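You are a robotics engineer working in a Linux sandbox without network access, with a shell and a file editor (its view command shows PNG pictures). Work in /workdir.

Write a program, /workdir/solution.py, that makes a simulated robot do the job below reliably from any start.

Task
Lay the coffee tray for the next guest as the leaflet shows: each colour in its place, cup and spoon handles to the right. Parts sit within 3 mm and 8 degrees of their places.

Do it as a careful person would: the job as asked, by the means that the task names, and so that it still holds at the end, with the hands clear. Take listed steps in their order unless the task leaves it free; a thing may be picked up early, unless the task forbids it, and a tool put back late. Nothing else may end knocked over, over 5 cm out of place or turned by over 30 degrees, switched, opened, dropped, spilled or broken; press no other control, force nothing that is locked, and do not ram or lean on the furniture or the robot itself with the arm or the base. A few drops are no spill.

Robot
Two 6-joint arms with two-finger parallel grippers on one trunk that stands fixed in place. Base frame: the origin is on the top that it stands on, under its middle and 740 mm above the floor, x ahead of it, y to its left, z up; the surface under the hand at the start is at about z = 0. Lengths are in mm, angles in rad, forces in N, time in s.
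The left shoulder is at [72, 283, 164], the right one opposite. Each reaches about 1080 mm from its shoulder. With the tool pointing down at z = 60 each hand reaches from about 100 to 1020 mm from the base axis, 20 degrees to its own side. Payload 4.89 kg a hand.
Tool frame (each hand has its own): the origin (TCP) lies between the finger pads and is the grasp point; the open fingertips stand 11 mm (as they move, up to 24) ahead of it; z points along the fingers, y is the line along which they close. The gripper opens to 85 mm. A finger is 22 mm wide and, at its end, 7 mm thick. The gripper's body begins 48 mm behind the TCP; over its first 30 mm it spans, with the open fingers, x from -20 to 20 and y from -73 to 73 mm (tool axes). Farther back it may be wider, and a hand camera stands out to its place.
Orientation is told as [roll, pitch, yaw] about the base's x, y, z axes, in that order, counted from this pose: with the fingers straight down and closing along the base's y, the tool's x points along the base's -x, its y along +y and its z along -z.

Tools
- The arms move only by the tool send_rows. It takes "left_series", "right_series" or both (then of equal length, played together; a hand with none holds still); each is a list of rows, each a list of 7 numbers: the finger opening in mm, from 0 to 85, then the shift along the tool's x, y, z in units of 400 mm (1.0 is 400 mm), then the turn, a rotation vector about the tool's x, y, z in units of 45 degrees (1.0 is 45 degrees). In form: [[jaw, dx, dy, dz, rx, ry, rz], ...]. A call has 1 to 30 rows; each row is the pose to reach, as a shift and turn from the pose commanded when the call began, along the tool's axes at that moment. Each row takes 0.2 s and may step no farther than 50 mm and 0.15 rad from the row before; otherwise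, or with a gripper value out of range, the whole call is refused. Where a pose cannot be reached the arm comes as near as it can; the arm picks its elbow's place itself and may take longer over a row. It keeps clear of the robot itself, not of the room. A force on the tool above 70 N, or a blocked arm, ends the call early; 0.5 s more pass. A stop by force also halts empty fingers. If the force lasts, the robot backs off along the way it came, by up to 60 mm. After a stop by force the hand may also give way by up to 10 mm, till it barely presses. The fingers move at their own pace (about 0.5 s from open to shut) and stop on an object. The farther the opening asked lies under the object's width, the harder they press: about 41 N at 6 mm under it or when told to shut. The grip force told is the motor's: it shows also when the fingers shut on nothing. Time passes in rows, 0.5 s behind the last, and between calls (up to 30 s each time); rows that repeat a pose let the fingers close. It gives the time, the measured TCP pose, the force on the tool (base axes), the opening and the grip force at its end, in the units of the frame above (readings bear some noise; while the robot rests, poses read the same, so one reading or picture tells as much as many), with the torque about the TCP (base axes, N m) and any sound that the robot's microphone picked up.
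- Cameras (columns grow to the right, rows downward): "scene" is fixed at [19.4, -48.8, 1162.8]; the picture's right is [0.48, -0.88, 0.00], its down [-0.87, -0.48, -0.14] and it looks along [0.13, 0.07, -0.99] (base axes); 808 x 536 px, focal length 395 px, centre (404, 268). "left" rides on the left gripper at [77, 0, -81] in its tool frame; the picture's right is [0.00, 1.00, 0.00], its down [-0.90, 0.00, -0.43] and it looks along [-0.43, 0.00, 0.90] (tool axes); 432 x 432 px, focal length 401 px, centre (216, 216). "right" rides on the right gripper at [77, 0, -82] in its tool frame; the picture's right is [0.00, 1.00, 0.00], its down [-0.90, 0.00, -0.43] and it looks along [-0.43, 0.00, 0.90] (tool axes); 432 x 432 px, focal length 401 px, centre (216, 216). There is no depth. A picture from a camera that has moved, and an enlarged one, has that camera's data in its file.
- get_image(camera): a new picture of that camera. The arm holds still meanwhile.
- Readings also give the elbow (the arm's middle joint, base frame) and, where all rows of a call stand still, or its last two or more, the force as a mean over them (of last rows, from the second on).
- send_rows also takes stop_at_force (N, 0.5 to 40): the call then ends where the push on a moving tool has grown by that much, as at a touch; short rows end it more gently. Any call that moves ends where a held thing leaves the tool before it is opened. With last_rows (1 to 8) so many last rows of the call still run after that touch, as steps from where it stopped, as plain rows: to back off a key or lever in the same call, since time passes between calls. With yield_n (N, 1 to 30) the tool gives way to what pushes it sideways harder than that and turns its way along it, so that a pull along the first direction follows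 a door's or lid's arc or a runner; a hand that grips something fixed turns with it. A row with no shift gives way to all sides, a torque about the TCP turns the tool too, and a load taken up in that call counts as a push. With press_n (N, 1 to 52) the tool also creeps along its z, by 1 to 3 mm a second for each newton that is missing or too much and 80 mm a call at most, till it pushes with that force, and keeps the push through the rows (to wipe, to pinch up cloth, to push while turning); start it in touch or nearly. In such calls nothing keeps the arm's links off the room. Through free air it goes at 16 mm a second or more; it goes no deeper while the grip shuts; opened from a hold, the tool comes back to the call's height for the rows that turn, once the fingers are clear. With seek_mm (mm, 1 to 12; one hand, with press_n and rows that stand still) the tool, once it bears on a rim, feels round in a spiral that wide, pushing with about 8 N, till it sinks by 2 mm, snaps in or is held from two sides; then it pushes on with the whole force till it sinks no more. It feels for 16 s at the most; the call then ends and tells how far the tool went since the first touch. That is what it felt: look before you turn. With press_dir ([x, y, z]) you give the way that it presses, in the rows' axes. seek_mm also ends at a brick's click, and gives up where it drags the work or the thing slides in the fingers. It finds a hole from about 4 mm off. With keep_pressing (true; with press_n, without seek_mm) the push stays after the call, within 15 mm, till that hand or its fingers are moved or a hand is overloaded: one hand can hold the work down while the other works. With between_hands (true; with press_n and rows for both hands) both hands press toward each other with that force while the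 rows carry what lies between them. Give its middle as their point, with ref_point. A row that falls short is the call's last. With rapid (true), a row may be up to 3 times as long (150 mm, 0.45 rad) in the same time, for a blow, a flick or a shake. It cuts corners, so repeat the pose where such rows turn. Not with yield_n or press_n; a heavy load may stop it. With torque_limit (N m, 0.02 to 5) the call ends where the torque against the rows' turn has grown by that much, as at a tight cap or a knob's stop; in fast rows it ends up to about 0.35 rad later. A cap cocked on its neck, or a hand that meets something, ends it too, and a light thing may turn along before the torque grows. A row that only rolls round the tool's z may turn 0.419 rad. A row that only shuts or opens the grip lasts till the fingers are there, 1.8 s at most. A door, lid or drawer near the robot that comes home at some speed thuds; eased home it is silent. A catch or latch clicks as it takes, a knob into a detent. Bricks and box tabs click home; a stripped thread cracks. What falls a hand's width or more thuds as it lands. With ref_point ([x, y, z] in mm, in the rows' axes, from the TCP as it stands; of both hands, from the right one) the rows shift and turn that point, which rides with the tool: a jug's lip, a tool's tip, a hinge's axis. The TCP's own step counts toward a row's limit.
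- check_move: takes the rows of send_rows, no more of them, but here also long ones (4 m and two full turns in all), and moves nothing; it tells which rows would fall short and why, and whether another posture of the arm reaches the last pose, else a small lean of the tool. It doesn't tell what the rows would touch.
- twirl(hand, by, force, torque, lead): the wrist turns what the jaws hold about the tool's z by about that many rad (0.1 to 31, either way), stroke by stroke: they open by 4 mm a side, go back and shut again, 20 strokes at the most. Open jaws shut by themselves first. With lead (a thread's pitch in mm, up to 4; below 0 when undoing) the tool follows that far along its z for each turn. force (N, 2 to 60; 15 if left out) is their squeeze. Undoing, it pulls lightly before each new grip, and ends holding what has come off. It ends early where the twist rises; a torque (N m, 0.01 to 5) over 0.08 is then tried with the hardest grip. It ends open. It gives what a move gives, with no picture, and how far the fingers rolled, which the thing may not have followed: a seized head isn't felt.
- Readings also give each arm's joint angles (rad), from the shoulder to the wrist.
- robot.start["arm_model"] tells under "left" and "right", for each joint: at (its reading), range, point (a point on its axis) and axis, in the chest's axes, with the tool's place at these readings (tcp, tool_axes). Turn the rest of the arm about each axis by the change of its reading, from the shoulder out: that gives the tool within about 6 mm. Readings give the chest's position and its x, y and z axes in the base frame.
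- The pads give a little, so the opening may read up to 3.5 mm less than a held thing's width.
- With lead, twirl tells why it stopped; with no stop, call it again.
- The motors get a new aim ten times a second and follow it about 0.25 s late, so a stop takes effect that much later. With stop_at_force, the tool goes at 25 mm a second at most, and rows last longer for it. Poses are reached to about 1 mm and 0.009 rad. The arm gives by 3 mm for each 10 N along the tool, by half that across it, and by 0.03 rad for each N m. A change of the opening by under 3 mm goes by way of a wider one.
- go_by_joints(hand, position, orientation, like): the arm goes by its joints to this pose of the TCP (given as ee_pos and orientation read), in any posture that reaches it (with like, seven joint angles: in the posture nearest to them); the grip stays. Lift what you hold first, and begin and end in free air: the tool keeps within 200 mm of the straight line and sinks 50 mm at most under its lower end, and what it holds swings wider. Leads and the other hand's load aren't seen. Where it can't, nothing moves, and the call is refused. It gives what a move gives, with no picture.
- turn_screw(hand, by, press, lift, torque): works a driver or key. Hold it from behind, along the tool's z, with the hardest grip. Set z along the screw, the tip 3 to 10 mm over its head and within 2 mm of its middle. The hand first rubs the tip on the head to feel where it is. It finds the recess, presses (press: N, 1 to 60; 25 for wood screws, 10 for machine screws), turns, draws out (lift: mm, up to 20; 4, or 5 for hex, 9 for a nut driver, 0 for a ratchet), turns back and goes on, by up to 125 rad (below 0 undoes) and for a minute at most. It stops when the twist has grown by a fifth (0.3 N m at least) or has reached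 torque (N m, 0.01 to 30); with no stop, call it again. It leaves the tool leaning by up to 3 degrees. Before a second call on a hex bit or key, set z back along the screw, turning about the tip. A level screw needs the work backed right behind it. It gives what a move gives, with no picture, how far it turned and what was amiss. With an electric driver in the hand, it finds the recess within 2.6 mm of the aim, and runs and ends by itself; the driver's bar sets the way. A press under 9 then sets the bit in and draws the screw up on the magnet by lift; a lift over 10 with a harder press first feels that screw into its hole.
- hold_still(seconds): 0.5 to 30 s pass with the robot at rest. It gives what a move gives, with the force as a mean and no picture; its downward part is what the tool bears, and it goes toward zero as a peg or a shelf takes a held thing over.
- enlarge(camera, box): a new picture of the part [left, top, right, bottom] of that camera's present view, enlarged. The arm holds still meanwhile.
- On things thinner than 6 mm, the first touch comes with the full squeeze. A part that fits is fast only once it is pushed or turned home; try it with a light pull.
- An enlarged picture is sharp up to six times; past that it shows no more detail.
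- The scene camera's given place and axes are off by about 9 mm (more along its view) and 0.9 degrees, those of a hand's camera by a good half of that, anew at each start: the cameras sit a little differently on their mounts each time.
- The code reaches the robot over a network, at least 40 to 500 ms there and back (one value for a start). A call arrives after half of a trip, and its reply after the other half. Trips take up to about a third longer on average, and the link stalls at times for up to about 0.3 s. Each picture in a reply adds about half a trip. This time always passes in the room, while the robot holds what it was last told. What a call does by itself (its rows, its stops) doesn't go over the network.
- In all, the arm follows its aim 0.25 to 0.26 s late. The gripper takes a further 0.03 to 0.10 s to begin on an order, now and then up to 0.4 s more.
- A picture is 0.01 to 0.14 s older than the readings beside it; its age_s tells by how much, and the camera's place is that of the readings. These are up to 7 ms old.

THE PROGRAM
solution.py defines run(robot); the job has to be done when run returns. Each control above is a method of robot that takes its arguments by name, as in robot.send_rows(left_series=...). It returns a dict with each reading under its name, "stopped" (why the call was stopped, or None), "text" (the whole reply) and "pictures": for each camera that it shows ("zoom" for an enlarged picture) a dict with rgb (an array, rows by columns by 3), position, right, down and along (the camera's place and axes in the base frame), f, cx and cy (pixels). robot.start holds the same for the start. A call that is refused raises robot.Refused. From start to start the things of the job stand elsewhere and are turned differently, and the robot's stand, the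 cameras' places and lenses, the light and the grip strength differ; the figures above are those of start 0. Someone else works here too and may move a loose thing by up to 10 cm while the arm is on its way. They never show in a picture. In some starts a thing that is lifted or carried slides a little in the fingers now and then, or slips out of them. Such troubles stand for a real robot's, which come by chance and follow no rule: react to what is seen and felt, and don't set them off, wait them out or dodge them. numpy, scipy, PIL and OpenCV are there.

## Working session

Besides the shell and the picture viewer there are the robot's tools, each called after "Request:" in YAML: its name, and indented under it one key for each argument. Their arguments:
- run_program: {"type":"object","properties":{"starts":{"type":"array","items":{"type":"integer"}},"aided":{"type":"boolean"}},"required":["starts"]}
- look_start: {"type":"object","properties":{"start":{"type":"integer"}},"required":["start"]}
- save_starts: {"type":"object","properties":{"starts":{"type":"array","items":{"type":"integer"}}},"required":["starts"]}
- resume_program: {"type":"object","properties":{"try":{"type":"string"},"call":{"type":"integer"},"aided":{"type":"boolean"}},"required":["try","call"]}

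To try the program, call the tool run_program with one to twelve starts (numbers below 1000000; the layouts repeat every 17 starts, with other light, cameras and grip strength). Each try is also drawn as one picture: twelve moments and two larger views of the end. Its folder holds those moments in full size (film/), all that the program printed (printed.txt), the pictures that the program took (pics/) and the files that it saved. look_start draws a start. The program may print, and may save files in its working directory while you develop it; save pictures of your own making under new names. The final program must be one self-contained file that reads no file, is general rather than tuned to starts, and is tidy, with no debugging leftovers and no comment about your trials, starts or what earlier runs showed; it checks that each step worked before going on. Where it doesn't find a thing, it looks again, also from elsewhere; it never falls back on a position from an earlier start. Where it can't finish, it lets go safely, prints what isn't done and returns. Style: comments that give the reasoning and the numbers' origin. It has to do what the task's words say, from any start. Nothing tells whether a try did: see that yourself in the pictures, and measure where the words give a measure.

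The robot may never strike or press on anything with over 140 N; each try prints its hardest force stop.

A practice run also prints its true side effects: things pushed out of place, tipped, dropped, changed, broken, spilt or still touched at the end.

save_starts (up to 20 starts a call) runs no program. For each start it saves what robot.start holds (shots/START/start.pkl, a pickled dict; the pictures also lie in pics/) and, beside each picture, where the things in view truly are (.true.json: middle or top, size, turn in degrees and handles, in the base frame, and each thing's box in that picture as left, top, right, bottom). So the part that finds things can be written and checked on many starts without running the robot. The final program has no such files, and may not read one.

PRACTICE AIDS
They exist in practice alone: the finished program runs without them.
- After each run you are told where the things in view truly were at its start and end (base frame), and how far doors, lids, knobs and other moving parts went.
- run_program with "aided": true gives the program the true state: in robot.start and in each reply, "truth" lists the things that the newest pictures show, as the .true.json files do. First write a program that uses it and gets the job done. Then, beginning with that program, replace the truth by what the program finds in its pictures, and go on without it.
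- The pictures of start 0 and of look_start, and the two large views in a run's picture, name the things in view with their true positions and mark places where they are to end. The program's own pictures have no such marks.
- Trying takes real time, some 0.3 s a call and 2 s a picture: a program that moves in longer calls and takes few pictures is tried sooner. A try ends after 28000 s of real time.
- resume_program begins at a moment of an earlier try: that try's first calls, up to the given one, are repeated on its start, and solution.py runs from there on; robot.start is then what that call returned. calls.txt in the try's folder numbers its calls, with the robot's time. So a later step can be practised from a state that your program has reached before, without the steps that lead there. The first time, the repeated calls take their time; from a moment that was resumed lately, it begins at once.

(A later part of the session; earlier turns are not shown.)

```bash
cd /workdir && cat src/d_arm.py; cat src/z_dev.py; cat dv.py; cat final.sh build.sh
```

```text
# ---------------------------------------------------------------------------------- obstacles

SIDES = ring(1, 0, count=12)


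def prism(points, pose):
    """Half-spaces (normal, offset) of an upright twelve-sided prism round a thing's points."""
    points = apply(pose, points)
    normals = np.vstack([SIDES @ frame(yaw=angles(pose)[0])[:3, :3].T, [0, 0, 1]])
    return np.c_[normals, (points @ normals.T).max(0)]


def leaflet_solid(pose, spare=0.0):
    """The leaflet with its stand, as a prism whose front leans back."""
    half = SHEET_HALF + spare
    solid = prism(block(STAND_DEPTH / 2, half, 0, SHEET_TOP, (STAND_DEPTH / 2, 0)), pose)
    front = pose[:3, :3] @ (-np.sin(SHEET_LEAN), 0, np.cos(SHEET_LEAN))
    solid[6] = *front, front @ pose[:3, 3] + 3
    return solid


# The camera mast between the arms, as rods (end, end, radius): foot, clamp plate and pole.
MAST = [((-25, 0, 0), (-25, 0, 60), 56), ((-120, 0, 100), (35, 0, 100), 32),
        ((-25, 0, 100), (-170, 0, 800), 24)]


def gaps(points, solids, rods):
    """Distance from each point to the nearest solid or rod."""
    nearest = np.full(points.shape[:-1], np.inf)
    for solid in solids:
        nearest = np.minimum(nearest, (points @ solid[:, :3].T - solid[:, 3]).max(-1))
    for start, end, radius in rods:
        line, rays = np.subtract(end, start), points - start
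        share = np.clip(rays @ line / (line @ line), 0, 1)
        nearest = np.minimum(nearest, norm(rays - share[..., None] * line, axis=-1) - radius)
    return nearest


NO_LOAD = np.zeros((0, 4))


def hand_balls(opening):
    """The hand as balls (x, y, z, radius) in the tool's frame; the bulky ones include a margin."""
    half, lead = opening / 2, tip_lead(opening)
    balls = [(83, 0, -93, 30), (50, 0, -100, 20)]                   # camera and bracket
    balls += [(0, 0, z, 48) for z in (-100, -135, -170, -205)]      # gripper body and wrist
    for side in (-1, 1):
        for x in (-7.5, 0, 7.5):
            balls += [(x, side * (half + r), lead - back, r)
                      for back, r in ((3.5, 3.5), (10, 4), (18, 4.5), (27, 5.5))]
        balls += [(x, side * (half + 12), lead - 41, 12) for x in (-5, 5)]
        balls += [(0, side * y, -62, 24) for y in (12, half + 10)]
    return np.array(balls, float)


# The robot keeps these balls round fingers, gripper and camera, and one round the first wrist
# joint, off its own base and upper arm; they are fitted to what check_move allows.
BERTH = np.array([(0, 47, -31, 45), (0, -47, -31, 45), (0, 0, -122, 88), (70, 0, -102, 43)])
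WRIST_BERTH = 84


# --------------------------------------------------------------------------------------- arms

class Arm:
    """One arm with its gripper and camera."""

    def __init__(self, robot, name):
        self.robot, self.name = robot, name
        self._read(robot.start)
        self.aim = self.pose            # the pose now commanded, as far as it is known
        self.doubt = 4.0                # the variance of that, in mm^2
        self.opening = 85.0             # as last asked for
        self.mount = np.eye(4)          # the camera's true pose in its given frame
        self.tray = None                # the tray's pose, once this arm is calibrated on it
        self.white = None               # the table's colour to this camera
        self.load = NO_LOAD             # balls round what the hand holds
        self.barred = []                # tool poses that were tried in vain
        self.lens = inv(self.pose) @ camera_frame(robot.start["pictures"][name])

        model = robot.start["arm_model"][name]
        joints = np.array(model["point"]) + robot.start["chest position"]
        across = np.array(model["axis"][1])
        self.base = joints[0]
        self.offsets = (joints - self.base) @ across        # of each joint from the arm's plane
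        in_plane = joints - np.outer(self.offsets, across)
        self.upper, self.fore = norm(np.diff(in_plane[2:5], axis=0), axis=1)
        wrist_axis = np.array(model["axis"][5])
        self.wrist = abs((joints[6] - joints[5]) @ wrist_axis)
        tip = np.array(model["tcp"]) + robot.start["chest position"] - joints[5]
        self.hand = abs(tip @ self.pose[:3, 2])
        self.ranges = np.array(model["range"])
        self.outward = np.sign(self.base[1])

    def _read(self, reading):
        roll, pitch, yaw = reading[self.name + "_orientation"]
        self.pose = tool_frame(reading[self.name + "_ee_pos"], yaw, pitch, roll)
        self.width = reading[self.name + "_grip_width"]

    @property
    def yaw(self):
        return angles(self.pose @ FINGERS_DOWN)[0]

    def posture(self, pose):
        """(joint places, heading of the hand) with the elbow up, or None if out of reach.

        The heading is the hand's yaw counted without wrapping, as the last joint has to turn.
        """
        pointing = pose[:3, 2]
        wrist3 = pose[:3, 3] - self.hand * pointing
        out = wrist3 - self.base
        if np.hypot(*out[:2]) < abs(self.offsets[6]) + 25:
            return None
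        azimuth = np.arctan2(out[1], out[0]) - np.arcsin(self.offsets[6] / np.hypot(*out[:2]))
        ahead = np.array([np.cos(azimuth), np.sin(azimuth), 0])
        across = np.array([-ahead[1], ahead[0], 0])
        link = unit(np.cross(pointing, across))
        wrist2 = wrist3 - self.wrist * link
        far, high = (wrist2 - self.base) @ ahead, wrist2[2] - self.base[2]
        bend = np.arccos(np.clip((far ** 2 + high ** 2 - self.upper ** 2 - self.fore ** 2)
                                 / (2 * self.upper * self.fore), -1, 1))
        lift = np.arctan2(far, high) - np.arctan2(self.fore * np.sin(bend),
                                                  self.upper + self.fore * np.cos(bend))
        twist = np.arctan2(pose[:3, 0] @ np.cross(pointing, link), -pose[:3, 0] @ link)
        # Keep off the joints' stops, the stretched elbow and the wrist's singular pose.
        if not (abs(azimuth) < self.ranges[0, 1] - 0.3 and abs(twist) < self.ranges[6, 1] - 0.1
                and self.ranges[1, 0] + 0.1 < lift < self.ranges[1, 1] - 0.1
                and 0.3 < bend < self.ranges[3, 1] - 0.095 and abs(pointing @ across) < 0.92):
            return None
        rise = self.upper * (np.sin(lift) * ahead + (0, 0, np.cos(lift)))
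        shoulder = self.base + self.offsets[1] * across
        wrist1 = wrist2 + (self.offsets[4] - self.offsets[5]) * across
        places = np.array([shoulder, shoulder + rise, self.base + self.offsets[3] * across + rise,
                           wrist1, wrist2, wrist3])
        yaw = angles(pose @ FINGERS_DOWN)[0]
        return places, yaw + 2 * np.pi * np.round((azimuth + twist - yaw) / (2 * np.pi))

    def rods(self, places, whole=False):
        """The base and upper arm as rods; with whole, the rest of the arm too."""
        shoulder, elbow, elbow_in, wrist1, wrist2, wrist3 = places
        rods = [(self.base * (1, 1, 0), self.base, 76), (self.base, shoulder, 68),
                (shoulder, elbow, 58)]
        if whole:
            rods += [(elbow, elbow_in, 68), (elbow_in, wrist1, 50), (wrist1, wrist2, 56),
                     (wrist2, wrist3, 56), (wrist3, self.pose[:3, 3], 105)]
        return rods

    def series(self, poses):
        """Poses as the robot takes them."""
        rows, last = [], np.zeros(3)
        for step in (inv(self.aim) @ pose for pose in poses):
            # Past half a turn the rotation vector has to grow on rather than flip.
            turn = rotvec(step)
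            last = min(turn, turn - 2 * np.pi * unit(turn), key=lambda option: norm(option - last))
            rows.append([self.opening, *(step[:3, 3] / 400), *(last / (np.pi / 4))])
        return {self.name + "_series": rows}

    def reaches(self, poses, drop):
        """Whether the robot itself finds that it can go through these poses, and so far down."""
        down = [above(poses[-1], -depth) for depth in np.linspace(0, drop, 7)[1:] if drop]
        picks = np.unique(np.linspace(0, len(poses) - 1, 30 - len(down)).round().astype(int))
        try:
            reply = self.robot.check_move(**self.series([poses[index] for index in picks] + down))
        except self.robot.Refused:
            return False
        log("   check", len(picks), reply["text"][:120]) if "fall short" in reply["text"] else None
        return "fall short" not in reply["text"]

    def send(self, poses, **options):
        """Play poses as rows; returns why the call was stopped, or None."""
        try:
            reading = self.robot.send_rows(**self.series(poses), **options)
        except self.robot.Refused as refusal:
            raise Mishap(refusal) from None
        self._read(reading)
        # Rows count from the commanded pose, which the arm meets only to a millimetre. Over short
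        # moves it is averaged from the readings; after a long or broken-off one it starts anew.
        way = distance(self.aim, poses[-1])
        self.doubt += (0.015 * way) ** 2
        if reading["stopped"] or distance(self.pose, poses[-1]) > 3 or "press_n" in options:
            self.aim, self.doubt = self.pose, 0.1
        elif way > 0.3:
            share = self.doubt / (self.doubt + 0.1)
            self.aim, self.doubt = between(poses[-1], self.pose, share), (1 - share) * self.doubt
        else:
            self.aim = poses[-1]
        return reading["stopped"]

    def follow(self, poses):
        """Play a path of any length, and come to rest at its end."""
        poses = list(poses) + [poses[-1]]
        for part in (poses[first:first + 30] for first in range(0, len(poses), 30)):
            stopped = self.send(part)
            if stopped:
                raise Mishap(stopped)
            if distance(self.pose, part[-1]) > 9.5:
                raise Mishap("the %s hand fell short of its goal" % self.name)

    def line(self, goal, stride, turn=0.1):
        """Rows on the straight way to a nearby pose."""
        count = int(max(norm(goal[:3, 3] - self.aim[:3, 3]) / stride,
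                        norm(rotvec(inv(self.aim) @ goal)) / turn)) + 1
        return [between(self.aim, goal, share) for share in np.arange(1, count + 1) / count]

    def glide(self, goal, stride=20.0):
        self.follow(self.line(goal, stride))

    def feel(self, goal, stride):
        """Move to goal, but stop at a touch of 3 N (five times the noise); True if it touched."""
        rows = self.line(goal, stride)
        for first in range(0, len(rows), 30):
            if self.send(rows[first:first + 30], stop_at_force=3):
                return True
        if distance(self.pose, goal) > 6:
            raise Mishap("the %s hand fell short of its goal" % self.name)
        return False

    def set_fingers(self, opening):
        self.opening = float(np.clip(opening, 0, 85))
        stopped = self.send([self.aim] * 2)
        if stopped:
            raise Mishap(stopped)

    def carry(self, kind, held):
        self.load = np.c_[apply(held, kind.points), np.zeros(len(kind.points))]

    def look(self, box=None):
        if box is None:
            return View(self.robot.get_image(camera=self.name)["pictures"][self.name], self)
        return View(self.robot.enlarge(camera=self.name, box=box)["pictures"]["zoom"], self)

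    def enlarge(self, view, point, half):
        """An enlarged picture of so many mm round a point that the present view shows."""
        half = int(np.clip(half / view.pixel_size(point), 36, 200))
        left, top = np.clip(view.project(point).astype(int) - half, 0, view.size - 2 * half).tolist()
        return self.look([left, top, left + 2 * half, top + 2 * half])

    def viewpoint(self, target, distance, yaw, lean):
        """The tool pose whose camera looks at target, leaning so far from straight down."""
        built_in = np.arctan2(-self.lens[0, 2], self.lens[2, 2])
        pose = tool_frame((0, 0, 0), yaw, built_in - lean)
        return shifted(pose, target - apply(pose @ self.lens, (0, 0, distance)))


class Room:
    """What the arms have to keep clear of, and ways round it."""

    def __init__(self, arms):
        self.arms = arms
        self.solids = {}    # by owner, lists of half-space sets

    def rods(self, arm, margin=0.0):
        """The mast and the other arm."""
        rods = list(MAST)
        for other in self.arms:
            posture = other.posture(other.pose)
            if other is not arm and posture:
                rods += [(start, end, radius + margin * (index > 0)) for index, (start, end, radius)
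                         in enumerate(other.rods(posture[0], whole=True))]
        return rods

    def clearance(self, arm, poses, opening, load=None, ignore=()):
        """The least gap at each pose; minus infinity where the arm cannot take it."""
        solids = [solid for owner, group in self.solids.items() if owner not in ignore
                  for solid in group]
        balls = np.vstack([hand_balls(opening), arm.load if load is None else load])
        result = np.full(len(poses), -np.inf)
        reached, bodies, own = [], [], []
        for index, pose in enumerate(poses):
            posture = arm.posture(pose)
            if posture:
                places = posture[0]
                hand = apply(pose, balls[:, :3])
                forearm = np.linspace(places[2], places[3], 6)
                reached.append(index)
                bodies.append(np.vstack([hand, places[1:3], forearm[1:], places[4:]]))
                near = gaps(np.vstack([apply(pose, BERTH[:, :3]), places[3], hand]), [], arm.rods(places))
                near -= np.r_[BERTH[:, 3], WRIST_BERTH, balls[:, 3]]
                # The berth is a margin in itself, so a few mm beyond it count as ample room.
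                own.append(min(4 * near[:5].min(), near[5:].min()))
        if reached:
            bodies, radii = np.array(bodies), np.r_[balls[:, 3], [88] * 2, [58] * 7]
            # The robot keeps a wider berth of its own arms than their size calls for.
            free = np.minimum(gaps(bodies, solids, self.rods(arm, 30)), bodies[..., 2]) - radii
            result[reached] = np.minimum(free.min(1), own)
        return result

    def in_sight(self, arm, pose, points, edge=0.47):
        """Which points the camera would have in its picture, unhidden, with the tool at pose."""
        camera = pose @ arm.lens
        local = apply(inv(camera), points)
        x, y = (local[:, :2] / np.maximum(local[:, 2:], 1)).T
        # The picture spans 0.54 of the depth each way, and the fingers fill its lower corners.
        framed = (abs(x) < edge) & (abs(y) < edge) & ((abs(x) < edge - 0.2) | (y < edge - 0.39))
        posture = arm.posture(pose)
        rods = self.rods(arm) + (arm.rods(posture[0]) if posture else [])
        rays = np.linspace(points[framed], camera[:3, 3], 14)[:-1]
        framed[framed] = gaps(rays, self.solids.get("leaflet", []), rods).min(0) > 5
        return framed

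    def route(self, arm, goal, drop):
        """Rows to goal: up as far as need be, across (if need be by a detour), and down.

        None if there is no way, or if the arm could not go on down from there by `drop`.
        """
        ends = []
        for pose in (arm.aim, goal):
            posture = arm.posture(pose)
            yaw, pitch, roll = angles(pose @ FINGERS_DOWN)
            ends.append(np.r_[pose[:3, 3], posture[1] if posture else yaw, pitch, roll])
        start, end = ends
        middle, base = (start + end)[:2] / 2, arm.base[:2]
        away = unit(middle - base)
        detours = [[middle + aside] for aside in ((0, 0), 80 * away, (-100, 0), 180 * away, (-200, 0),
                                                  300 * away, (100, 0), (250, 0))]
        # From behind its own base the hand has to come round in an arc.
        bearings = np.linspace(*(np.arctan2(*(key[:2] - base)[::-1]) for key in ends), 5)
        detours += [base + radius * np.c_[np.cos(bearings), np.sin(bearings)] for radius in (200, 300)]
        loaded = len(arm.load) > 0
        if loaded:
            # Round the tray, 60 mm out, and in from its front or from one of its ends.
            (_, y_from, _), (x, y, _) = apply(inv(arm.tray), [start[:3], end[:3]])
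            front, side = -TRAY_HALF[0] - 60, np.sign(y_from) * (TRAY_HALF[1] + 60)
            detours += [apply(arm.tray, way)[:, :2] for way in (
                [(front, y, 0)], [(front, side, 0), (front, y, 0)], [(x, side, 0)], [(-35, side, 0), (-35, y, 0)])]

        def effort(keys):
            """The way's length. Should a load fall, it had best fall a short way onto the open table,
            not onto the tray or into the gap behind it."""
            points = np.linspace(keys[:-1, :3], keys[1:, :3], 12)
            weights = np.ones(points.shape[:2])
            if loaded:
                x, y, z = np.moveaxis(apply(inv(arm.tray), points), -1, 0)
                awkward = (x > -TRAY_HALF[0] - 30) & (abs(y) < TRAY_HALF[1] + 30)
                weights += (1 + 5 * awkward) * np.maximum(z, 0) / 40
            return weights.mean(0) @ norm(points[-1] - points[0], axis=1)

        options = [np.array([start, end])]
        for more, detour, rise in itertools.product((0, 15, 30, 50, 80, 120, 170, 250, 330),
                                                    detours, (1000, 60)):
            keys = np.vstack([start, np.linspace(start, end, len(detour) + 2), end])
            keys[2:-2, :2], keys[2:-2, 2] = detour, max(start[2], end[2]) + more
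            keys[[1, -2], 2] = np.minimum(keys[2, 2], keys[[0, -1], 2] + rise)
            options.append(keys)
        for keys in itertools.islice(self.clear_ones(arm, sorted(options, key=effort)), 3):
            # The added row lets the arm settle before a picture is taken.
            rows = self.rows(keys, 25 if loaded else 40) + [goal]
            if arm.reaches(rows, drop):
                return rows
        return None

    def clear_ones(self, arm, options):
        """The ways that are free, first those with the full margin.

        20 mm allow for the corners that the lagging arm cuts, and for a load that slides. Near
        its ends a way may be as tight as these are.
        """
        @cache
        def along(index, stride):
            poses = np.array(self.rows(options[index], stride))
            return self.clearance(arm, poses, opening), norm(poses[:, None, :3, 3] - ends[:, :3], axis=-1)

        opening, ends = max(arm.opening, arm.width), options[0][[0, -1]]
        at_ends = self.clearance(arm, [tool_frame(key[:3], *key[3:]) for key in ends], opening)
        at_ends[np.isinf(at_ends)] = np.inf
        for margin, widening in ((20, 0.2), (8, 0.05), (8, 0)):
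            for index, keys in enumerate(options):
                if all((gap >= np.minimum(margin, (at_ends - 2 + widening * ways).min(1))).all()
                       for gap, ways in (along(index, stride) for stride in (60, 15))):
                    yield keys

    @staticmethod
    def rows(keys, stride):
        poses = []
        for start, end in zip(keys, keys[1:]):
            count = int(np.ceil(max(norm((end - start)[:3]) / stride,
                                    abs((end - start)[3:]).sum() / 0.125) - 1e-6))
            poses += [tool_frame(key[:3], *key[3:]) for key in np.linspace(start, end, count + 1)[1:]]
        return poses or [tool_frame(keys[-1][:3], *keys[-1][3:])]

    def travel(self, arm, goal, height=0.0):
        """Go to so high over goal if there is a way there and on down; True if there was."""
        rows = self.route(arm, above(goal, height), height)
        if rows:
            arm.follow(rows)
        return bool(rows)




# ======================= DEV HARNESS =======================
import pickle as _pickle, sys as _sys, time as _time, traceback as _tb
_real_run = run
_LOG = {'views': [], 'calls': [], 'states': {}}
_out = open('dev.txt', 'w') if __name__ != 'core' else _sys.stdout
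_print = print
_clock = [0]
def log(*a):
    if a == (None,): return
    if len(a) > 1 and isinstance(a[1], Exception) and not isinstance(a[1], Mishap): a = a + ('BUG', _tb.format_exc())
    _print('%6.1f' % _clock[0], *a, file=_out, flush=True)
def print(*a):
    log('PRINT', *a); _print(*a)
def wrap(a): return (a + np.pi) % (2 * np.pi) - np.pi
_NAMES = {'tea packet': 'tea packet', 'capsule': 'coffee capsule', 'milk pot': 'milk pot', 'sugar pot': 'sugar pot', 'lid': 'sugar pot lid', 'cup': 'espresso cup', 'spoon': 'espresso spoon'}
_truth = [None]
def err(kind, pose):
    mid = apply(pose, kind.middle)
    c = [t for t in _truth[0] or [] if t['name'] == _NAMES[kind.name]]
    if not c: return ''
    t = min(c, key=lambda t: norm(mid - t['centre']))
    return 'TRUE-est %s yaw %s tilt %s' % ((t['centre'] - mid).round(1), '' if kind.round else round(float(np.degrees(wrap(np.radians(t['yaw']) - angles(pose)[0]))), 1), t.get('tilt'))
import io as _io, base64 as _b64
_NAMED = {k: v for k, v in list(globals().items()) if isinstance(v, (Kind, Shape)) or (isinstance(v, type) and v.__module__ == __name__)}
def checkpoint(job):
    if __name__ == 'core': return
    robot = job.arms[0].robot
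    class P(_pickle.Pickler):
        def persistent_id(s, o):
            if o is robot: return 'robot'
            for k, v in _NAMED.items():
                if v is o: return k
    f = _io.BytesIO(); P(f).dump(job); _LOG['states'][robot.n] = f.getvalue(); log('   checkpoint', robot.n)
def _restore(robot, data):
    class U(_pickle.Unpickler):
        def persistent_load(s, k): return robot if k == 'robot' else _NAMED[k]
    return U(_io.BytesIO(data)).load()
_RESUME = None; _MAX = 1500
_DROP = {}
_cur = [None]
_lay = Job.lay
def _lay2(self, place):
    _cur[0] = place.name; return _lay(self, place)
Job.lay = _lay2
_follow = Arm.follow
def _follow2(self, poses):
    poses = list(poses)
    if len(self.load) and _cur[0] in _DROP and len(poses) > 9:
        k = int(_DROP.pop(_cur[0]) * (len(poses) - 1)) + 1; o = self.opening
        if k > 26: _follow(self, poses[:k - 20]); poses = poses[k - 20:]; k = 20
        rows = self.series(poses[:k + 3])[self.name + '_series']
        for r in rows[k:]: r[0] = min(85, self.width + 10)
        self._read(self.robot.send_rows(**{self.name + '_series': rows})); self.aim = self.pose
        self.set_fingers(o); log('FORCED DROP', self.pose[:3, 3], self.width)
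        raise Mishap('the held thing left the tool')
    return _follow(self, poses)
Arm.follow = _follow2
class _Proxy:
    def __init__(s, r): s._r = r; s.start = r.start; s.Refused = r.Refused; s.n = 0
    def __getattr__(s, k):
        f = getattr(s._r, k)
        def g(**kw):
            s.n += 1
            r = f(**kw)
            if 'clock' in r: _clock[0] = r['clock']
            if r.get('stopped') and not ('stop_at_force' in kw and 'force' in r['stopped'][:60]): log('   call', s.n, k, 'STOPPED', r['stopped'][:300])
            if k == 'send_rows':
                known = ('clock', 'left_', 'right_', 'chest', 'head pan')
                extra = [l for l in r['text'].split('\n') if not l.startswith(known) and 'joints allow a turn' not in l and not (r.get('stopped') and r['stopped'] in l)]
                if extra: log('   call', s.n, 'SAYS', str(extra)[:300])
            _LOG['calls'].append((s.n, k, kw, {a: b for a, b in r.items() if a not in ('pictures',)}))
            s.last = r
            if r.get('pictures'): _truth[0] = r.get('truth')
            if s.n > _MAX: raise SystemError("too many calls")
            return r
        return g
_vi = View.__init__
def _vinit(self, picture, arm):
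    _vi(self, picture, arm)
    if __name__ == 'core': return
    self.index = len(_LOG['views'])
    _LOG['views'].append(dict(picture=picture, arm=arm.name, tool=arm.pose, width=arm.width, mount=arm.mount, call=arm.robot.n,
        truth=arm.robot.last.get('truth'), caller=[f.name for f in _tb.extract_stack()[-7:-1]], tray=arm.tray))
View.__init__ = _vinit
def run(robot):
    np.set_printoptions(precision=2, suppress=True, linewidth=170)
    t = _time.time(); c = _time.process_time()
    try:
        p = _Proxy(robot)
        if _RESUME:
            p.n = _RESUME[0]; _job = _restore(p, _b64.b64decode(_RESUME[1])); globals()['Job'] = lambda robot: _job
        _real_run(p)
    except Exception:
        log(_tb.format_exc()); _print(_tb.format_exc()[-600:])
    _LOG['start'] = robot.start
    _pickle.dump(_LOG, open('log.pkl', 'wb'))
    _print('real %.0f cpu %.0f views %d' % (_time.time() - t, _time.process_time() - c, len(_LOG['views'])))
import pickle,time,glob,sys,os
import numpy as np
from core import *
import core
from mont import mont
np.set_printoptions(precision=2, suppress=True, linewidth=170)
class R: pass
class Run:
    def __init__(s,d):
        s.d=d;s.L=pickle.load(open(d+'/log.pkl','rb'));r=R();r.start=s.L['start'] if 'left' in s.L['start'].get('pictures',{}) and 'arm_model' in s.L['start'] else pickle.load(open('shots/%d/start.pkl'%(int(d.split('start')[-1])%17),'rb'));s.robot=r
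        s.arms={n:Arm(r,n) for n in('left','right')};s.views=s.L['views'];s.calls=s.L['calls']
        s.mount={};s.tray={}
        for v in s.views:
            s.mount[v['arm']]=v['mount']
            if v['tray'] is not None: s.tray[v['arm']]=v['tray']
        for n,m in s.mount.items(): s.arms[n].mount=m
    def put(s,name,tool,width=85):
        a=s.arms[name];a.pose=a.aim=tool;a.width=width;a.tray=s.tray.get(name);return a
    def V(s,i):
        v=s.views[i];w=View(v['picture'],s.put(v['arm'],v['tool'],v['width']));w.index=i;return w
    def idx(s,caller,arm=None): return [i for i,v in enumerate(s.views) if caller in v['caller'] and arm in(None,v['arm'])]
def draw(view,items,scale=1):
    im=cv2.resize(view.rgb.astype(np.uint8),None,fx=scale,fy=scale,interpolation=cv2.INTER_CUBIC)
    for shape,pose,label in items:
        pts,_=outline(shape,pose,view)
        px=(view.project(apply(pose,pts))+.5)*scale
        for q in px: cv2.circle(im,(int(q[0]),int(q[1])),0 if scale<2 else 1,(255,255,0),-1)
        if label and len(px): cv2.putText(im,label,(int(px[:,0].min()),int(px[:,1].min())-3),0,.4,(255,255,0))
    return im
cd /workdir
cat src/a_head.py src/b_things.py src/c_vision.py src/d_arm.py src/e_job.py | grep -v '^ *log(' > final.py
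python3 -c "import final"
cd /workdir
cat src/a_head.py src/b_things.py src/c_vision.py src/d_arm.py src/e_job.py src/z_dev.py > core.py
cp core.py solution.py
python3 -c "import core"
if [ -n "$1" ]; then python3 -c "
import pickle,base64
L=pickle.load(open('$1/log.pkl','rb'))
open('solution.py','a').write('_RESUME=(%d,%r)\\n'%($2,base64.b64encode(L['states'][$2])))"; fi
```

```bash
cd /workdir && cat src/e_job.py | head -330
```

```text
# ------------------------------------------------------------------------- finding the things

@dataclass(eq=False)
class Sort:
    """Parts that may stand in for each other."""
    kind: Kind
    tint: np.ndarray


@dataclass(eq=False)
class Thing:
    sort: Sort
    pose: np.ndarray
    quality: float = 1.0


@dataclass(eq=False)
class Place:
    name: str
    sort: Sort
    seat: np.ndarray        # the part's pose in the tray's frame
    thing: Thing = None     # once it lies there
    trouble: str = "its turn did not come"


def top_of(thing):
    return apply(thing.pose, thing.sort.kind.points)[:, 2].max()


def tip_height(pose, grip):
    return apply(pose, oblong(11, 0, tip_lead(grip.width)))[:, 2].min()


def coincide(view, first, second):
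    """Whether two sightings claim the same spot, on the table or in the picture."""
    def covers(thing, other):
        pixels = view.project(apply(thing.pose, thing.sort.kind.points)).astype(np.float32)
        middle = view.project(apply(other.pose, other.sort.kind.middle))
        return cv2.pointPolygonTest(cv2.convexHull(pixels), middle.tolist(), False) > 0

    apart = norm(first.pose[:2, 3] - second.pose[:2, 3])
    return apart < 28 or apart < 60 and covers(first, second) and covers(second, first)


class Scene:
    """What is known of the table, and the looking that it takes to know it."""

    def __init__(self, robot):
        self.arms = [Arm(robot, "left"), Arm(robot, "right")]
        self.room = Room(self.arms)
        self.arm = None         # the one at work; the other is parked
        self.tray = None
        self.places = []
        self.loose = []
        self.last_seen = None   # where a part was lost from sight
        self.failures = []      # (sort, spot) of the tries that got no grip on a part
        self.fallen = set()     # sorts of which a part may lie anyhow
        self.searched = set()   # sorts for which the whole table has been searched

    def park(self, arm):
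        """Turn the arm away from the table's middle, with its hand high over everything."""
        for turn in arm.outward * np.array([1.25, 1.0, 0.7]):
            pose = tool_frame(apply(frame(arm.base * (1, 1, 0), turn), (420, 0, 450)), turn)
            if distance(arm.pose, pose) < 20 or self.room.travel(arm, pose):
                return
        raise Mishap("the %s arm cannot get out of the way" % arm.name)

    def use(self, arm):
        if arm is not self.arm:
            self.park(self.arms[1 - self.arms.index(arm)])
            self.arm = arm

    def free_views(self, arm, poses, points):
        return [pose for pose, gap in zip(poses, self.room.clearance(arm, poses, 85))
                if gap > 15 and self.room.in_sight(arm, pose, points).all()]

    def look_from(self, arm, poses, points):
        """Go to the first of the poses that is free and shows the points, and take a picture."""
        if not len(arm.load):
            arm.opening = 85.0
        for pose in self.free_views(arm, poses, points)[:6]:
            with suppress(Mishap):
                if self.room.travel(arm, pose):
                    return arm.look()
        return None

    def look_at(self, arm, target, far, lean=0.15):
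        """A picture of a point from above, with as little turning of the hand as will do."""
        poses = [arm.viewpoint(target, far, arm.yaw + turn, lean + more) for more in (0, 0.25, 0.5)
                 for turn in sorted(np.arange(-7, 9) * 0.4, key=abs)]
        return self.look_from(arm, poses, target[None])

    def set_tray(self, tray):
        self.tray = tray
        self.room.solids["tray"] = [prism(points, tray) for points in TRAY_BLOCKS]

    def find_tray(self):
        for arm in self.arms:
            # 400 mm is well over the leaflet, the tallest thing on the table.
            arm.glide(shifted(arm.pose, (-60, 0, 400 - arm.pose[2, 3])), 40)
        # The hands start to either side of the job.
        middle = np.mean([arm.pose[1, 3] for arm in self.arms])
        poses = [frame(yaw=yaw) for yaw in np.radians(np.arange(-15, 16, 1.5))]
        for y in middle + np.array([0, -250, 250, -500, 500, -750, 750, -125, 125]):
            arm = self.arms[1] if y < 100 else self.arms[0]
            self.use(arm)
            target = np.array([330, y, 0])
            view = self.look_at(arm, target, 560)
            for _, pose in search(view, TRAY, poses, target, (200, 250), 0.3)[:1] if view else ():
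                score, tray = refine([view], TRAY, pose, on_table(pose))
                log("tray", round(score, 2), tray[:3, 3])
                if score > 0.45:
                    self.set_tray(tray)
                    # The wall, and what stands beyond the job's left end: a lampshade of 110 mm,
                    # and further on taller things.
                    self.room.solids["wall"] = [prism(block(100, 3000, 0, 3000, (AREA_X[1] + 100, 0)), tray)]
                    self.room.solids["beyond"] = [
                        prism(block(500, 500, 0, height, (0, AREA_Y[1] + 500 + gap)), tray)
                        for gap, height in ((5, 115), (180, 320))]
                    # Until the leaflet is measured, all the room where it may stand is barred.
                    self.room.solids["leaflet"] = [
                        leaflet_solid(tray @ frame((TRAY_HALF[0] + 10, 0, 0)), 110)]
                    return
        raise Mishap("the tray was not found")

    def calibrate(self, arm):
        """Find the camera's true mount from views of the tray at several turns and leans."""
        middle = apply(self.tray, (0, 0, TRAY_TOP))
        if norm(middle[:2] - arm.base[:2]) > 800:
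            return
        self.use(arm)
        facing = np.arctan2(*(middle - arm.base)[1::-1])
        for _ in range(2):
            views = []
            for along, turn, lean, far in ((-70, 0, 0.15, 380), (70, -0.9, 0.6, 330), (0, -1.9, 0.45, 240),
                                           (-90, 0, 0.45, 230), (100, 0.2, 0.3, 260), (0, 1.7, 0.5, 330)):
                target = apply(self.tray, (0, along * arm.outward, TRAY_TOP))
                poses = [arm.viewpoint(target, far + more, facing + turn * less * arm.outward, lean + tilt)
                         for less in (1, 0.8, 0.5) for more in (0, 60) for tilt in (0, 0.2, -0.2)]
                views.append(self.look_from(arm, poses, target[None]))
            views = [view for view in views if view]
            if len(views) < 4:
                return
            tray, match = calibrate(views, self.tray)
            log(arm.name, len(views), round(match, 2), tray[:3, 3], round(angles(tray)[0], 4), arm.mount[:3, 3], rotvec(arm.mount) * 1000)
            if match > 0.6:
                # Each arm keeps its own measure of the tray, unless the tray has moved since.
                for each in self.arms:
                    if each is arm or each.tray is not None and distance(each.tray, tray) > 4:
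                        each.tray = tray
                self.set_tray(tray)
                return
            arm.mount = np.eye(4)
            self.refind_tray()

    def move_tray(self, tray):
        """The arm at work has seen the tray at another pose; what lies in it has moved along."""
        move = tray @ inv(self.tray if self.arm.tray is None else self.arm.tray)
        log("TRAY MOVED", (move @ self.tray - self.tray)[:2, 3], np.degrees(angles(move)[0]).round(2))
        self.set_tray(move @ self.tray)
        for arm in self.arms:
            arm.tray = None if arm.tray is None else move @ arm.tray
        for place in self.places:
            if place.thing:
                self.put(place.thing, move @ place.thing.pose)

    def refind_tray(self):
        view = self.look_at(self.arm, self.tray[:3, 3], 430)
        poses = [frame(yaw=angles(self.tray)[0] + yaw)
                 for yaw in np.radians(np.arange(-30, 31, 1.5))]
        hits = search(view, TRAY, poses, self.tray[:3, 3], (120, 120), 0.2) if view else []
        if not hits:
            raise Mishap("the tray is not to be seen")
        log("refind tray", hits[0][0])
        self.move_tray(follow_tray(refine([view], TRAY, hits[0][1], on_table(hits[0][1]))[1], view, 1.0))

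    def read_leaflet(self, arm):
        """Measure where the leaflet stands, and list the places with the colours that it shows."""
        self.use(arm)
        heading = angles(self.tray)[0]
        poses = [frame((0, 0, 0), heading + yaw) @ frame((0, 100, 0))
                 for yaw in np.radians(np.arange(-20, 21, 2))]
        for y, far in ((-100, 380), (-100, 470), (0, 420), (-200, 420)):
            target = apply(self.tray, (190, y, 45))
            view = self.look_from(arm, [arm.viewpoint(target, far, heading + yaw, lean)
                                        for yaw in (0, 0.3, -0.3) for lean in (0.75, 0.6)],
                                  apply(self.tray, [(100, y, 40)]))
            hits = search(view, LEAFLET, poses, target * (1, 1, 0), (80, 150), 0.7) if view else []
            if hits:
                break
        else:
            return
        pose = refine([view], LEAFLET, hits[0][1], on_table(hits[0][1]))[1]
        zoom = arm.enlarge(view, apply(pose @ PANEL, (0, 0, 0)), 75)
        score, pose = refine([zoom], LEAFLET, pose, on_table(pose))
        log("leaflet", round(hits[0][0], 2), round(score, 2), apply(pose, (96.5, 0, 0)))
        self.room.solids["leaflet"] = [leaflet_solid(pose)]

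        panel = pose @ PANEL
        paper = zoom.colour(apply(panel, grid((-100, 0, 100), (-215, 215))))
        white = self.white(view) * paper.mean() / self.white(view).mean()
        for kind, seats in STEPS:
            sort = Sort(kind, kind.tint)
            for number, (x, y) in enumerate(seats, 1):
                if kind.tint is None:
                    printed = zoom.colour(apply(panel, grid(x + np.arange(-2, 3), y + np.arange(-6, 7))))
                    # The paper is about twice as bright as the table.
                    sort = Sort(kind, tint(1.9 * printed, white))
                    log(kind.name, sort.tint)
                name = kind.name if len(seats) == 1 else "%s %d" % (kind.name, number)
                self.places.append(Place(name, sort, frame((x, y, kind.floor), HANDLE_RIGHT)))

    def cells(self, spacing, on_tray=False):
        """Points all over the free table."""
        cells = grid(np.arange(*AREA_X, spacing), np.arange(*AREA_Y, spacing))
        cells = apply(self.tray, cells)
        return cells[self.in_area(cells, on_tray)]

    def in_area(self, points, on_tray):
        """At which of the points a part could be."""
        x, y, _ = apply(inv(self.tray), points).T
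        feet = [(arm.base * (1, 1, 0), arm.base, 90) for arm in self.arms]
        fixtures = self.room.solids["leaflet"] + self.room.solids["wall"]
        return ((AREA_X[0] <= x) & (AREA_Y[0] <= y) & (y < AREA_Y[1])
                & (on_tray | (abs(x) > TRAY_HALF[0] + 8) | (abs(y) > TRAY_HALF[1] + 8))
                & (gaps(points * (1, 1, 0), fixtures, MAST + feet) > 12))

    def white(self, view):
        """The table's colour in this view; if it shows too little of it, as it was last seen."""
        cells = self.cells(15)
        cells = cells[self.room.in_sight(view.arm, view.tool, cells, 0.52)]
        if view.shows(cells).sum() > 20 or view.arm.white is None:
            view.arm.white = view.colour(cells) if len(cells) else np.median(view.rgb, axis=(0, 1))
        return view.arm.white

    def put(self, thing, pose):
        """Note where a part is, so that the arms keep clear of it and of its stand."""
        kind, thing.pose = thing.sort.kind, pose
        self.room.solids[thing] = [prism(hull, pose) for hull in kind.shape.hulls]
        waits = upright(pose) and abs(pose[2, 3] - kind.waiting) < 0.1
        self.room.solids[thing, "stand"] = [prism(points, pose) for points in kind.stand if waits]

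    def add(self, thing):
        self.loose.append(thing)
        self.put(thing, thing.pose)

    def forget(self, thing):
        self.room.solids.pop(thing, None)
        self.room.solids.pop((thing, "stand"), None)
        if thing in self.loose:
            self.loose.remove(thing)

    def trust(self, thing):
        """A sighting's quality, halved for each try that has failed at its spot."""
        return thing.quality / 2 ** sum(sort is thing.sort and norm(spot - thing.pose[:2, 3]) < 20
                                        for sort, spot in self.failures)

    def at_hand(self, sort):
        return sum(thing.sort is sort and self.trust(thing) > 0.17 for thing in self.loose)

    def missing(self, sort):
        return sum(place.sort is sort and not place.thing for place in self.places) > self.at_hand(sort)

    def judge(self, view, white, kind, score, pose):
        """The thing that a fit stands for; its quality tells how well outline and colour agree."""
        # Steel is as bright or as dark as what it mirrors.
        tints = [tint(view.colour(apply(pose, points)), white) * ((0.7, 0.7, 0.4) if kind is SPOON else 1)
                 for points in ([kind.patch] if upright(pose) else [kind.patch, kind.core])]
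        alike, sort = best_of((likeness(seen, place.sort.tint), place.sort) for seen in tints
                              for place in self.places if place.sort.kind is kind)
        if kind is MILK and not upright(pose):      # only its top is blue
            alike = max(alike, likeness(tints[1], WHITE))
        if kind is POT and upright(pose):
            alike *= shows_inside(view, pose)
        return Thing(sort, pose, score * np.sqrt(alike))

    def credible(self, view, thing, on_tray=False):
        middle = apply(thing.pose, [thing.sort.kind.middle])
        return (thing.quality > 0.22 and self.in_area(middle, on_tray)[0]
                and self.room.in_sight(view.arm, view.tool, middle, 0.52)[0])

    def sightings(self, view, white, kind):
        """The parts of a kind that a view seems to show, on the table or on their stand."""
        poses = [frame((0, 0, kind.waiting), angles(self.tray)[0] + HANDLE_RIGHT + turn)
                 for turn in ((0, -0.06, 0.06, -0.12, 0.12) if kind.stand else (0,))]
        hits = search(view, CUP_RIM if kind is CUP else kind.shape, poses, *view.footprint(), 0.33)
        found = [self.judge(view, white, kind, *sharpen(view, kind, pose)) for score, pose in hits
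                 if self.credible(view, self.judge(view, white, kind, score, pose))]
        return [thing for thing in found if thing.quality > 0.25]

    def notice(self, view):
        """Bring the list of loose parts up to date with a view of the table."""
        arm, white = view.arm, self.white(view)
        for thing in list(self.loose):
            kind = thing.sort.kind
            if (self.room.in_sight(arm, view.tool, apply(thing.pose, kind.points)).all()
                    and locate(view, kind, thing.pose, 6)[0] < 0.25):
                log("   gone", view.index, kind.name, thing.pose[:2, 3])
                self.forget(thing)
        kinds = dict.fromkeys(place.sort.kind for place in self.places if not place.thing)
        found = [thing for kind in kinds for thing in self.sightings(view, white, kind)]
        for thing in sorted(found, key=lambda thing: -thing.quality):
            kind = thing.sort.kind
            rivals = [other for other in self.loose if coincide(view, thing, other)]
            if any(other.sort is thing.sort for other in rivals):
                continue
            # From afar, round things pass for each other, and any strip or blotch can look
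            # somewhat like a part; enlarged, they do not.
            others = []
            if rivals or thing.quality < 0.65 or kind is SPOON:
                if not self.missing(thing.sort):
                    continue
                zoom = arm.enlarge(view, apply(thing.pose, kind.middle), 25 + abs(kind.points).max())
                thing, *others = [self.judge(zoom, white, each.sort.kind, *locate(zoom, each.sort.kind, each.pose, 6))
                                  for each in [thing] + rivals]
                log("   zoom", zoom.index, kind.name, round(thing.quality, 2), thing.pose[:2, 3], [(o.sort.kind.name, round(float(o.quality), 2)) for o in others])
            if thing.quality > max([0.4] + [other.quality for other in others]):
                for other in rivals:
                    self.forget(other)
                self.add(thing)
                log("   seen", view.index, kind.name, round(thing.quality, 2), thing.pose[:2, 3])

    def hunt(self, view, sort):
        """Look in a view for a part that may have fallen, and so may lie anyhow, even on the tray."""
        kind, known, white = sort.kind, list(self.loose), self.white(view)
        self.notice(view)
        leads = [thing for thing in self.loose if thing.sort is sort and thing not in known]
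        for thing in leads:
            self.forget(thing)
        self.hide_known(view)
```

```bash
cd /workdir && cat src/e_job.py | tail -n +331 | head -290
```

```text
        middle, half = view.footprint()
        for poses in resting_poses(kind, view.pixel_size(middle), TRAY_TOP / 2):
            leads += [self.judge(view, white, kind, *hit)
                      for hit in search(view, kind.shape, poses, middle, half, 0.3)]
        leads = [thing for thing in leads if thing.sort is sort and self.credible(view, thing, on_tray=True)]
        spots, found = [], []
        for lead in sorted(leads, key=lambda thing: -self.trust(thing)):
            spot = apply(lead.pose, kind.middle)
            if len(spots) < 4 and all(norm(spot - other) > 25 for other in spots):
                spots.append(spot)
                log("   lead", view.index, round(lead.quality, 2), spot, round(np.degrees(tilt_of(lead.pose))))
                found += self.examine(sort, spot)
                if found and self.trust(found[-1]) > 0.6:
                    break
        if found:
            self.add(max(found, key=self.trust))

    def hide_known(self, view):
        for thing in self.loose + [place.thing for place in self.places if place.thing]:
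            view.hide(thing.sort.kind.shape, thing.pose, 1.5)

    def examine(self, sort, spot):
        """The part near a point as two close views show it, in a list; empty if they show none."""
        arm, kind = self.arm, sort.kind
        top = self.look_at(arm, spot, 220)
        side = self.look_from(arm, [arm.viewpoint(spot, 220, arm.yaw + way * turn, lean) for lean in (0.6, 0.45)
                                    for turn in (1.2, 0.8, 1.6, 2.2, 0.4, 0) for way in (1, -1)], spot[None])
        if not (top and side):
            return []
        white = self.white(top)
        self.hide_known(top)
        self.hide_known(side)
        score, pose = locate_stray(top, side, kind, spot)
        log("   examined", top.index, side.index, round(self.judge(top, white, kind, score, pose).quality, 2), pose[:3, 3], np.degrees(angles(pose)).round(), err(kind, pose))
        # The tray's rim is a bright strip like a spoon's handle, but no spoon can rest along it.
        rim = [prism(points, self.tray) for points in TRAY_RIMS]
        if score < 0.5 or kind is SPOON and gaps(pose[None, :3, 3] * (1, 1, 0), rim, [])[0] < 5:
            return []
        thing = self.judge(top, white, kind, score, self.read_pot(pose) if kind is POT else pose)
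        return [thing] if thing.sort is sort and thing.quality > 0.22 else []

    def read_pot(self, pose):
        """The pot's outline is the same either way up, so look at one of its ends."""
        middle, axis = apply(pose, POT.middle), np.arctan2(pose[1, 2], pose[0, 2])
        view = self.look_from(self.arm, [self.arm.viewpoint(middle, 220, axis + end + askew, 0.6)
                                         for askew in (0, 0.6, -0.6) for end in BOTH_WAYS], middle[None])
        if view is None:
            return pose
        away, toward = sorted((pose, upended(POT, pose)), key=lambda pose: (inv(pose) @ view.pose)[2, 3])
        log("   pot end", view.index, shows_inside(view, toward))
        return toward if shows_inside(view, toward) else away

    def look_for(self, thing, spot, fallen=False):
        """A part is not as it was thought to be: look round the spot where it was last."""
        sort, self.last_seen = thing.sort, np.r_[spot[:2], 0]
        self.forget(thing)
        if fallen:
            self.fallen.add(sort)
            self.searched.discard(sort)
        view = self.look_at(self.arm, self.last_seen, 340)
        if view and sort not in self.fallen:
            self.notice(view)
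        if view and (sort in self.fallen or self.missing(sort)):
            self.hunt(view, sort)

    def survey(self, sorts, far, fallen=False):
        """Look over the table from so far until all the parts of these sorts have been seen."""
        cells = self.cells(30, on_tray=fallen) + (0, 0, 25)
        unseen = np.ones(len(cells), bool)
        for own_side in (True, False):
            for arm in sorted(self.arms, key=lambda arm: arm is not self.arm):
                if arm.tray is None:
                    continue
                untried = unseen & (norm(cells[:, :2] - arm.base[:2], axis=1) < 950)
                if own_side and all(other.tray is not None for other in self.arms):
                    untried &= cells[:, 1] * arm.outward > -40
                while untried.sum() > (12 if own_side else 0) and any(map(self.missing, sorts)):
                    self.use(arm)
                    target, view = self.look_over(arm, cells[untried], far)
                    if view:
                        unseen &= ~self.room.in_sight(arm, arm.pose, cells)
                        if fallen:
                            self.hunt(view, sorts[0])
                        else:
                            self.notice(view)
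                    untried &= unseen & (norm(cells - target, axis=1) > 70)

    def look_over(self, arm, cells, far):
        """A picture that takes in as many of the cells as it can, and the cell that it aims at."""
        worth = np.ones(len(cells))
        if self.last_seen is not None:
            worth /= 1 + (norm(cells - self.last_seen, axis=1) / 200) ** 2
        crowd = np.exp(-(norm(cells[:, None] - cells, axis=-1) / (0.35 * far)) ** 4) @ worth
        target = cells[crowd.argmax()]
        poses = self.free_views(arm, [arm.viewpoint(target, far, yaw, lean) for lean in (0.1, 0.35)
                                      for yaw in np.arange(12) * np.pi / 6], target[None])
        poses.sort(key=lambda pose: 4 * abs(arm.posture(pose)[1] - arm.yaw)
                   - self.room.in_sight(arm, pose, cells).sum())
        return target, self.look_from(arm, poses, target[None])

    def find(self, sort):
        """A loose part of this sort; if none is known, looks everywhere, and then more closely."""
        for far, fallen in ((430, False), (340, True)):
            if not self.at_hand(sort) and sort not in self.searched:
                self.survey([sort], far, fallen)
        if not self.at_hand(sort):
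            self.searched.add(sort)
        things = [thing for thing in self.loose if thing.sort is sort]
        if not things:
            raise NotFound("it was not found")
        # One that lies on the tray may be in the way of the next. Else the nearest goes first, and
        # so to the seat further out: the arm cannot always fold enough to go from near to near.
        return max(things, key=lambda thing: (
            min(self.trust(thing), 0.5) * (1 if self.in_area(thing.pose[None, :3, 3], False)[0] else 3),
            -thing.pose[0, 3]))


# ----------------------------------------------------------------------------- laying the tray

HOVER = 22.0    # a held part waits this high over its seat's edge, so the camera sees the seat


@dataclass(eq=False)
class Hold:
    thing: Thing
    grip: Grip
    pose: np.ndarray        # of the part in the tool's frame


class Job(Scene):
    def goal(self, place):
        """Where the part has to go, as the arm at work measures it."""
        goal = self.arm.tray @ place.seat
        if place.sort.kind is LID:
            goal[:2, 3] = self.place_of(POT).thing.pose[:2, 3]
        return goal

    def place_of(self, kind):
        return next(place for place in self.places if place.sort.kind is kind)

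    def in_place(self, place, pose):
        # The task allows 3 mm and 8 degrees; the rest is left for the error of measuring.
        off = inv(self.goal(place)) @ pose
        turn = tilt_of(off) if place.sort.kind.round else norm(rotvec(off))
        return norm(off[:3, 3]) < 2.2 and turn < np.radians(6)

    def costs(self, poses, opening, ignore=()):
        """For each tool pose, how cramped and twisted the hand would be; infinite if barred."""
        def gap(poses, height):
            return self.room.clearance(arm, above(poses, height), opening, NO_LOAD, ignore)

        arm, costs = self.arm, np.full(len(poses), np.inf)
        free = np.flatnonzero(gap(poses, 0) > 0.5)
        # The gap under the fingertips is small by design, so room is judged a little higher up.
        rooms = 1.5 * np.minimum(gap(poses[free], 8), 10) + np.minimum(gap(poses[free], 70), 15)
        for index, room in zip(free[rooms > 10], rooms[rooms > 10]):
            pose = poses[index]
            twist = arm.posture(pose)[1] - np.arctan2(*(pose[:3, 3] - arm.base)[1::-1])
            costs[index] = 30 - room + 0.7 * abs(twist)
        return costs

    def aversion(self, poses):
        """The further cost of tool poses that are like ones tried in vain."""
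        return sum(15 * np.exp(-(distance(poses, other) / 30) ** 2) for other in self.arm.barred)

    def in_turn(self, poses, costs):
        """Indices of tool poses to try, the most promising first."""
        costs = np.array(costs)
        for _ in range(min(12, np.isfinite(costs).sum())):
            index = np.argmin(costs + self.aversion(poses))
            yield index
            costs[index] = np.inf
            self.arm.barred.append(poses[index])

    def find_handle(self, thing):
        """Look at a cup from above, as a view from afar may not have shown its handle."""
        view = self.look_at(self.arm, apply(thing.pose, CUP.middle), 260)
        score, pose = locate(view, CUP, thing.pose, 10) if view else (0, None)
        log("  handle", view and view.index, round(score, 2), view and round(handle_contrast(view, pose), 2), view and np.degrees(angles(inv(thing.pose) @ pose)[0]).round(1))
        if score > 0.45:
            self.put(thing, pose)

    def reach_for(self, thing, place):
        """Bring a hand over a part; returns the grip, and the tool's pose for it.

        If no grip lets a hand lay the part, any will do that lets it move the part elsewhere.
        """
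        kind = thing.sort.kind
        arms = sorted((arm for arm in self.arms if arm.tray is not None),
                      key=lambda arm: norm(thing.pose[:2, 3] - arm.base[:2]) - 150 * (arm is self.arm))
        if kind is CUP and upright(thing.pose):
            self.use(arms[0])
            self.find_handle(thing)
        for direct, arm in itertools.product((True, False), arms):
            self.use(arm)
            poses = np.array([thing.pose @ kind.spins @ grip.pose for grip in kind.grips])
            costs = np.array([grip.cost + self.costs(picks, grip.opening, [thing])
                              for grip, picks in zip(kind.grips, poses)])
            for grip, row in zip(kind.grips, costs):
                if direct and np.isfinite(row).any():
                    lays = self.goal(place) @ kind.spins @ grip.pose
                    row += (self.costs(lays, grip.opening, [thing]) + self.aversion(lays)).min()
            poses = poses.reshape(-1, 4, 4)
            for index in self.in_turn(poses, costs.ravel()):
                grip, pose = kind.grips[index // len(kind.spins)], poses[index]
                arm.opening = grip.opening
                # Below 85 mm the fingertips could meet a part that someone has moved there.
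                height = max(85, top_of(thing) + 20) - tip_height(pose, grip)
                if self.room.travel(arm, pose, height):
                    log("plan", arm.name, direct, round(costs.ravel()[index], 1), np.degrees(angles(pose @ FINGERS_DOWN)).round())
                    return grip, pose
        self.look_for(thing, thing.pose[:3, 3])
        raise Mishap("neither hand can grip it")

    def close_in(self, thing, grip, pose):
        """Look at the part from just over it; returns the tool's pose for the grip, corrected."""
        arm, kind = self.arm, thing.sort.kind
        height = top_of(thing) + 8 - tip_height(pose, grip)
        if arm.feel(above(pose, height), 5):
            raise Mishap("something is in the way")
        view = arm.look()
        score, found = locate(view, kind, thing.pose, 10, False)
        seen = self.judge(view, self.white(view), kind, score, found)
        log("  close", view.index, round(score, 2), round(seen.quality, 2), seen.pose[:3, 3], (seen.pose - thing.pose)[:2, 3], round(np.degrees(angles(seen.pose)[0]), 1), err(kind, seen.pose))
        # A cup that has been moved may have been turned too.
        if score < 0.45 or seen.sort is not thing.sort or kind is CUP and distance(found, thing.pose) > 4:
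            raise Mishap("it is not where it was seen")
        pose = found @ inv(thing.pose) @ pose
        self.put(thing, found)
        arm.glide(above(pose, height - 4))
        return pose

    def grasp(self, thing, grip, pose):
        arm = self.arm
        # A spoon that lies flat is so thin that the fingertips have to rest on the table.
        flat = thing.sort.kind is SPOON and tip_height(grip.pose, grip) > 0
        # The lowest grips leave less room under the fingertips than the arm may be off.
        if arm.feel(above(pose, -2 * flat), 4) and arm.pose[2, 3] > pose[2, 3] + 3:
            raise Mishap("the fingers touched something")
        # 6 mm under the part's width gives the full squeeze.
        arm.set_fingers(grip.width - 8)
        off = apply(inv(pose), arm.pose[:3, 3])
        log("  grip", arm.width, off)
        if not self.holds(grip):
            raise Mishap("the grip missed")
        # The fingers centre the part between them, but leave the tool's other errors as they are.
        hold = Hold(thing, grip, shifted(inv(pose) @ thing.pose, -off * (1, 0, 1)))
        arm.carry(thing.sort.kind, hold.pose)
        self.room.solids.setdefault("stands", []).extend(self.room.solids[thing, "stand"])
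        self.forget(thing)
        return hold

    def holds(self, grip):
        # The soft pads make the opening read up to 3.5 mm under the part's width.
        return max(grip.width - 6, 2) < self.arm.width < grip.width + 4

    def carry_to(self, hold, goals, height, costs=0.0):
        """Bring the held part so high over the best of some poses; returns which it was."""
        poses = goals @ inv(hold.pose)
        for index in self.in_turn(poses, costs + self.costs(poses, hold.grip.opening)):
            if self.room.travel(self.arm, poses[index], height):
                return index
        raise Mishap("it cannot be laid as it is held")

    def check_hold(self, view, hold):
        """Measure how the part sits in the fingers; returns how far it has moved there."""
        kind = hold.thing.sort.kind
        if not self.holds(hold.grip):
            raise Mishap("it slipped out of the fingers")
        score, seen = locate_in_hand(view, kind, hold.pose)
        log("  held", view.index, round(score, 2), (seen - hold.pose)[:3, 3], np.degrees(rotvec(seen @ inv(hold.pose))).round(1), self.arm.width, err(kind, view.tool @ seen))
        moved = distance(seen, hold.pose) if score > 0.3 else 0
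        if moved:
            hold.pose = seen
            self.arm.carry(kind, seen)
        view.hide(kind.shape, view.tool @ hold.pose, 2)
        return moved

    def tray_in(self, view, spread):
        """The tray's pose in a close view of it, or None if it is not where it should be."""
        shown = view.open
        self.hide_known(view)
        tray = follow_tray(view.arm.tray, view, spread)
        match = tray_match(tray, view)
        view.open = shown
        log("  tray", round(match, 2), (tray - view.arm.tray)[:2, 3], np.degrees(angles(tray)[0]).round(2))
        return tray if match > 0.5 else None

    def insert(self, place, hold):
        """Carry the part to its seat and lower it in; returns its pose there."""
```

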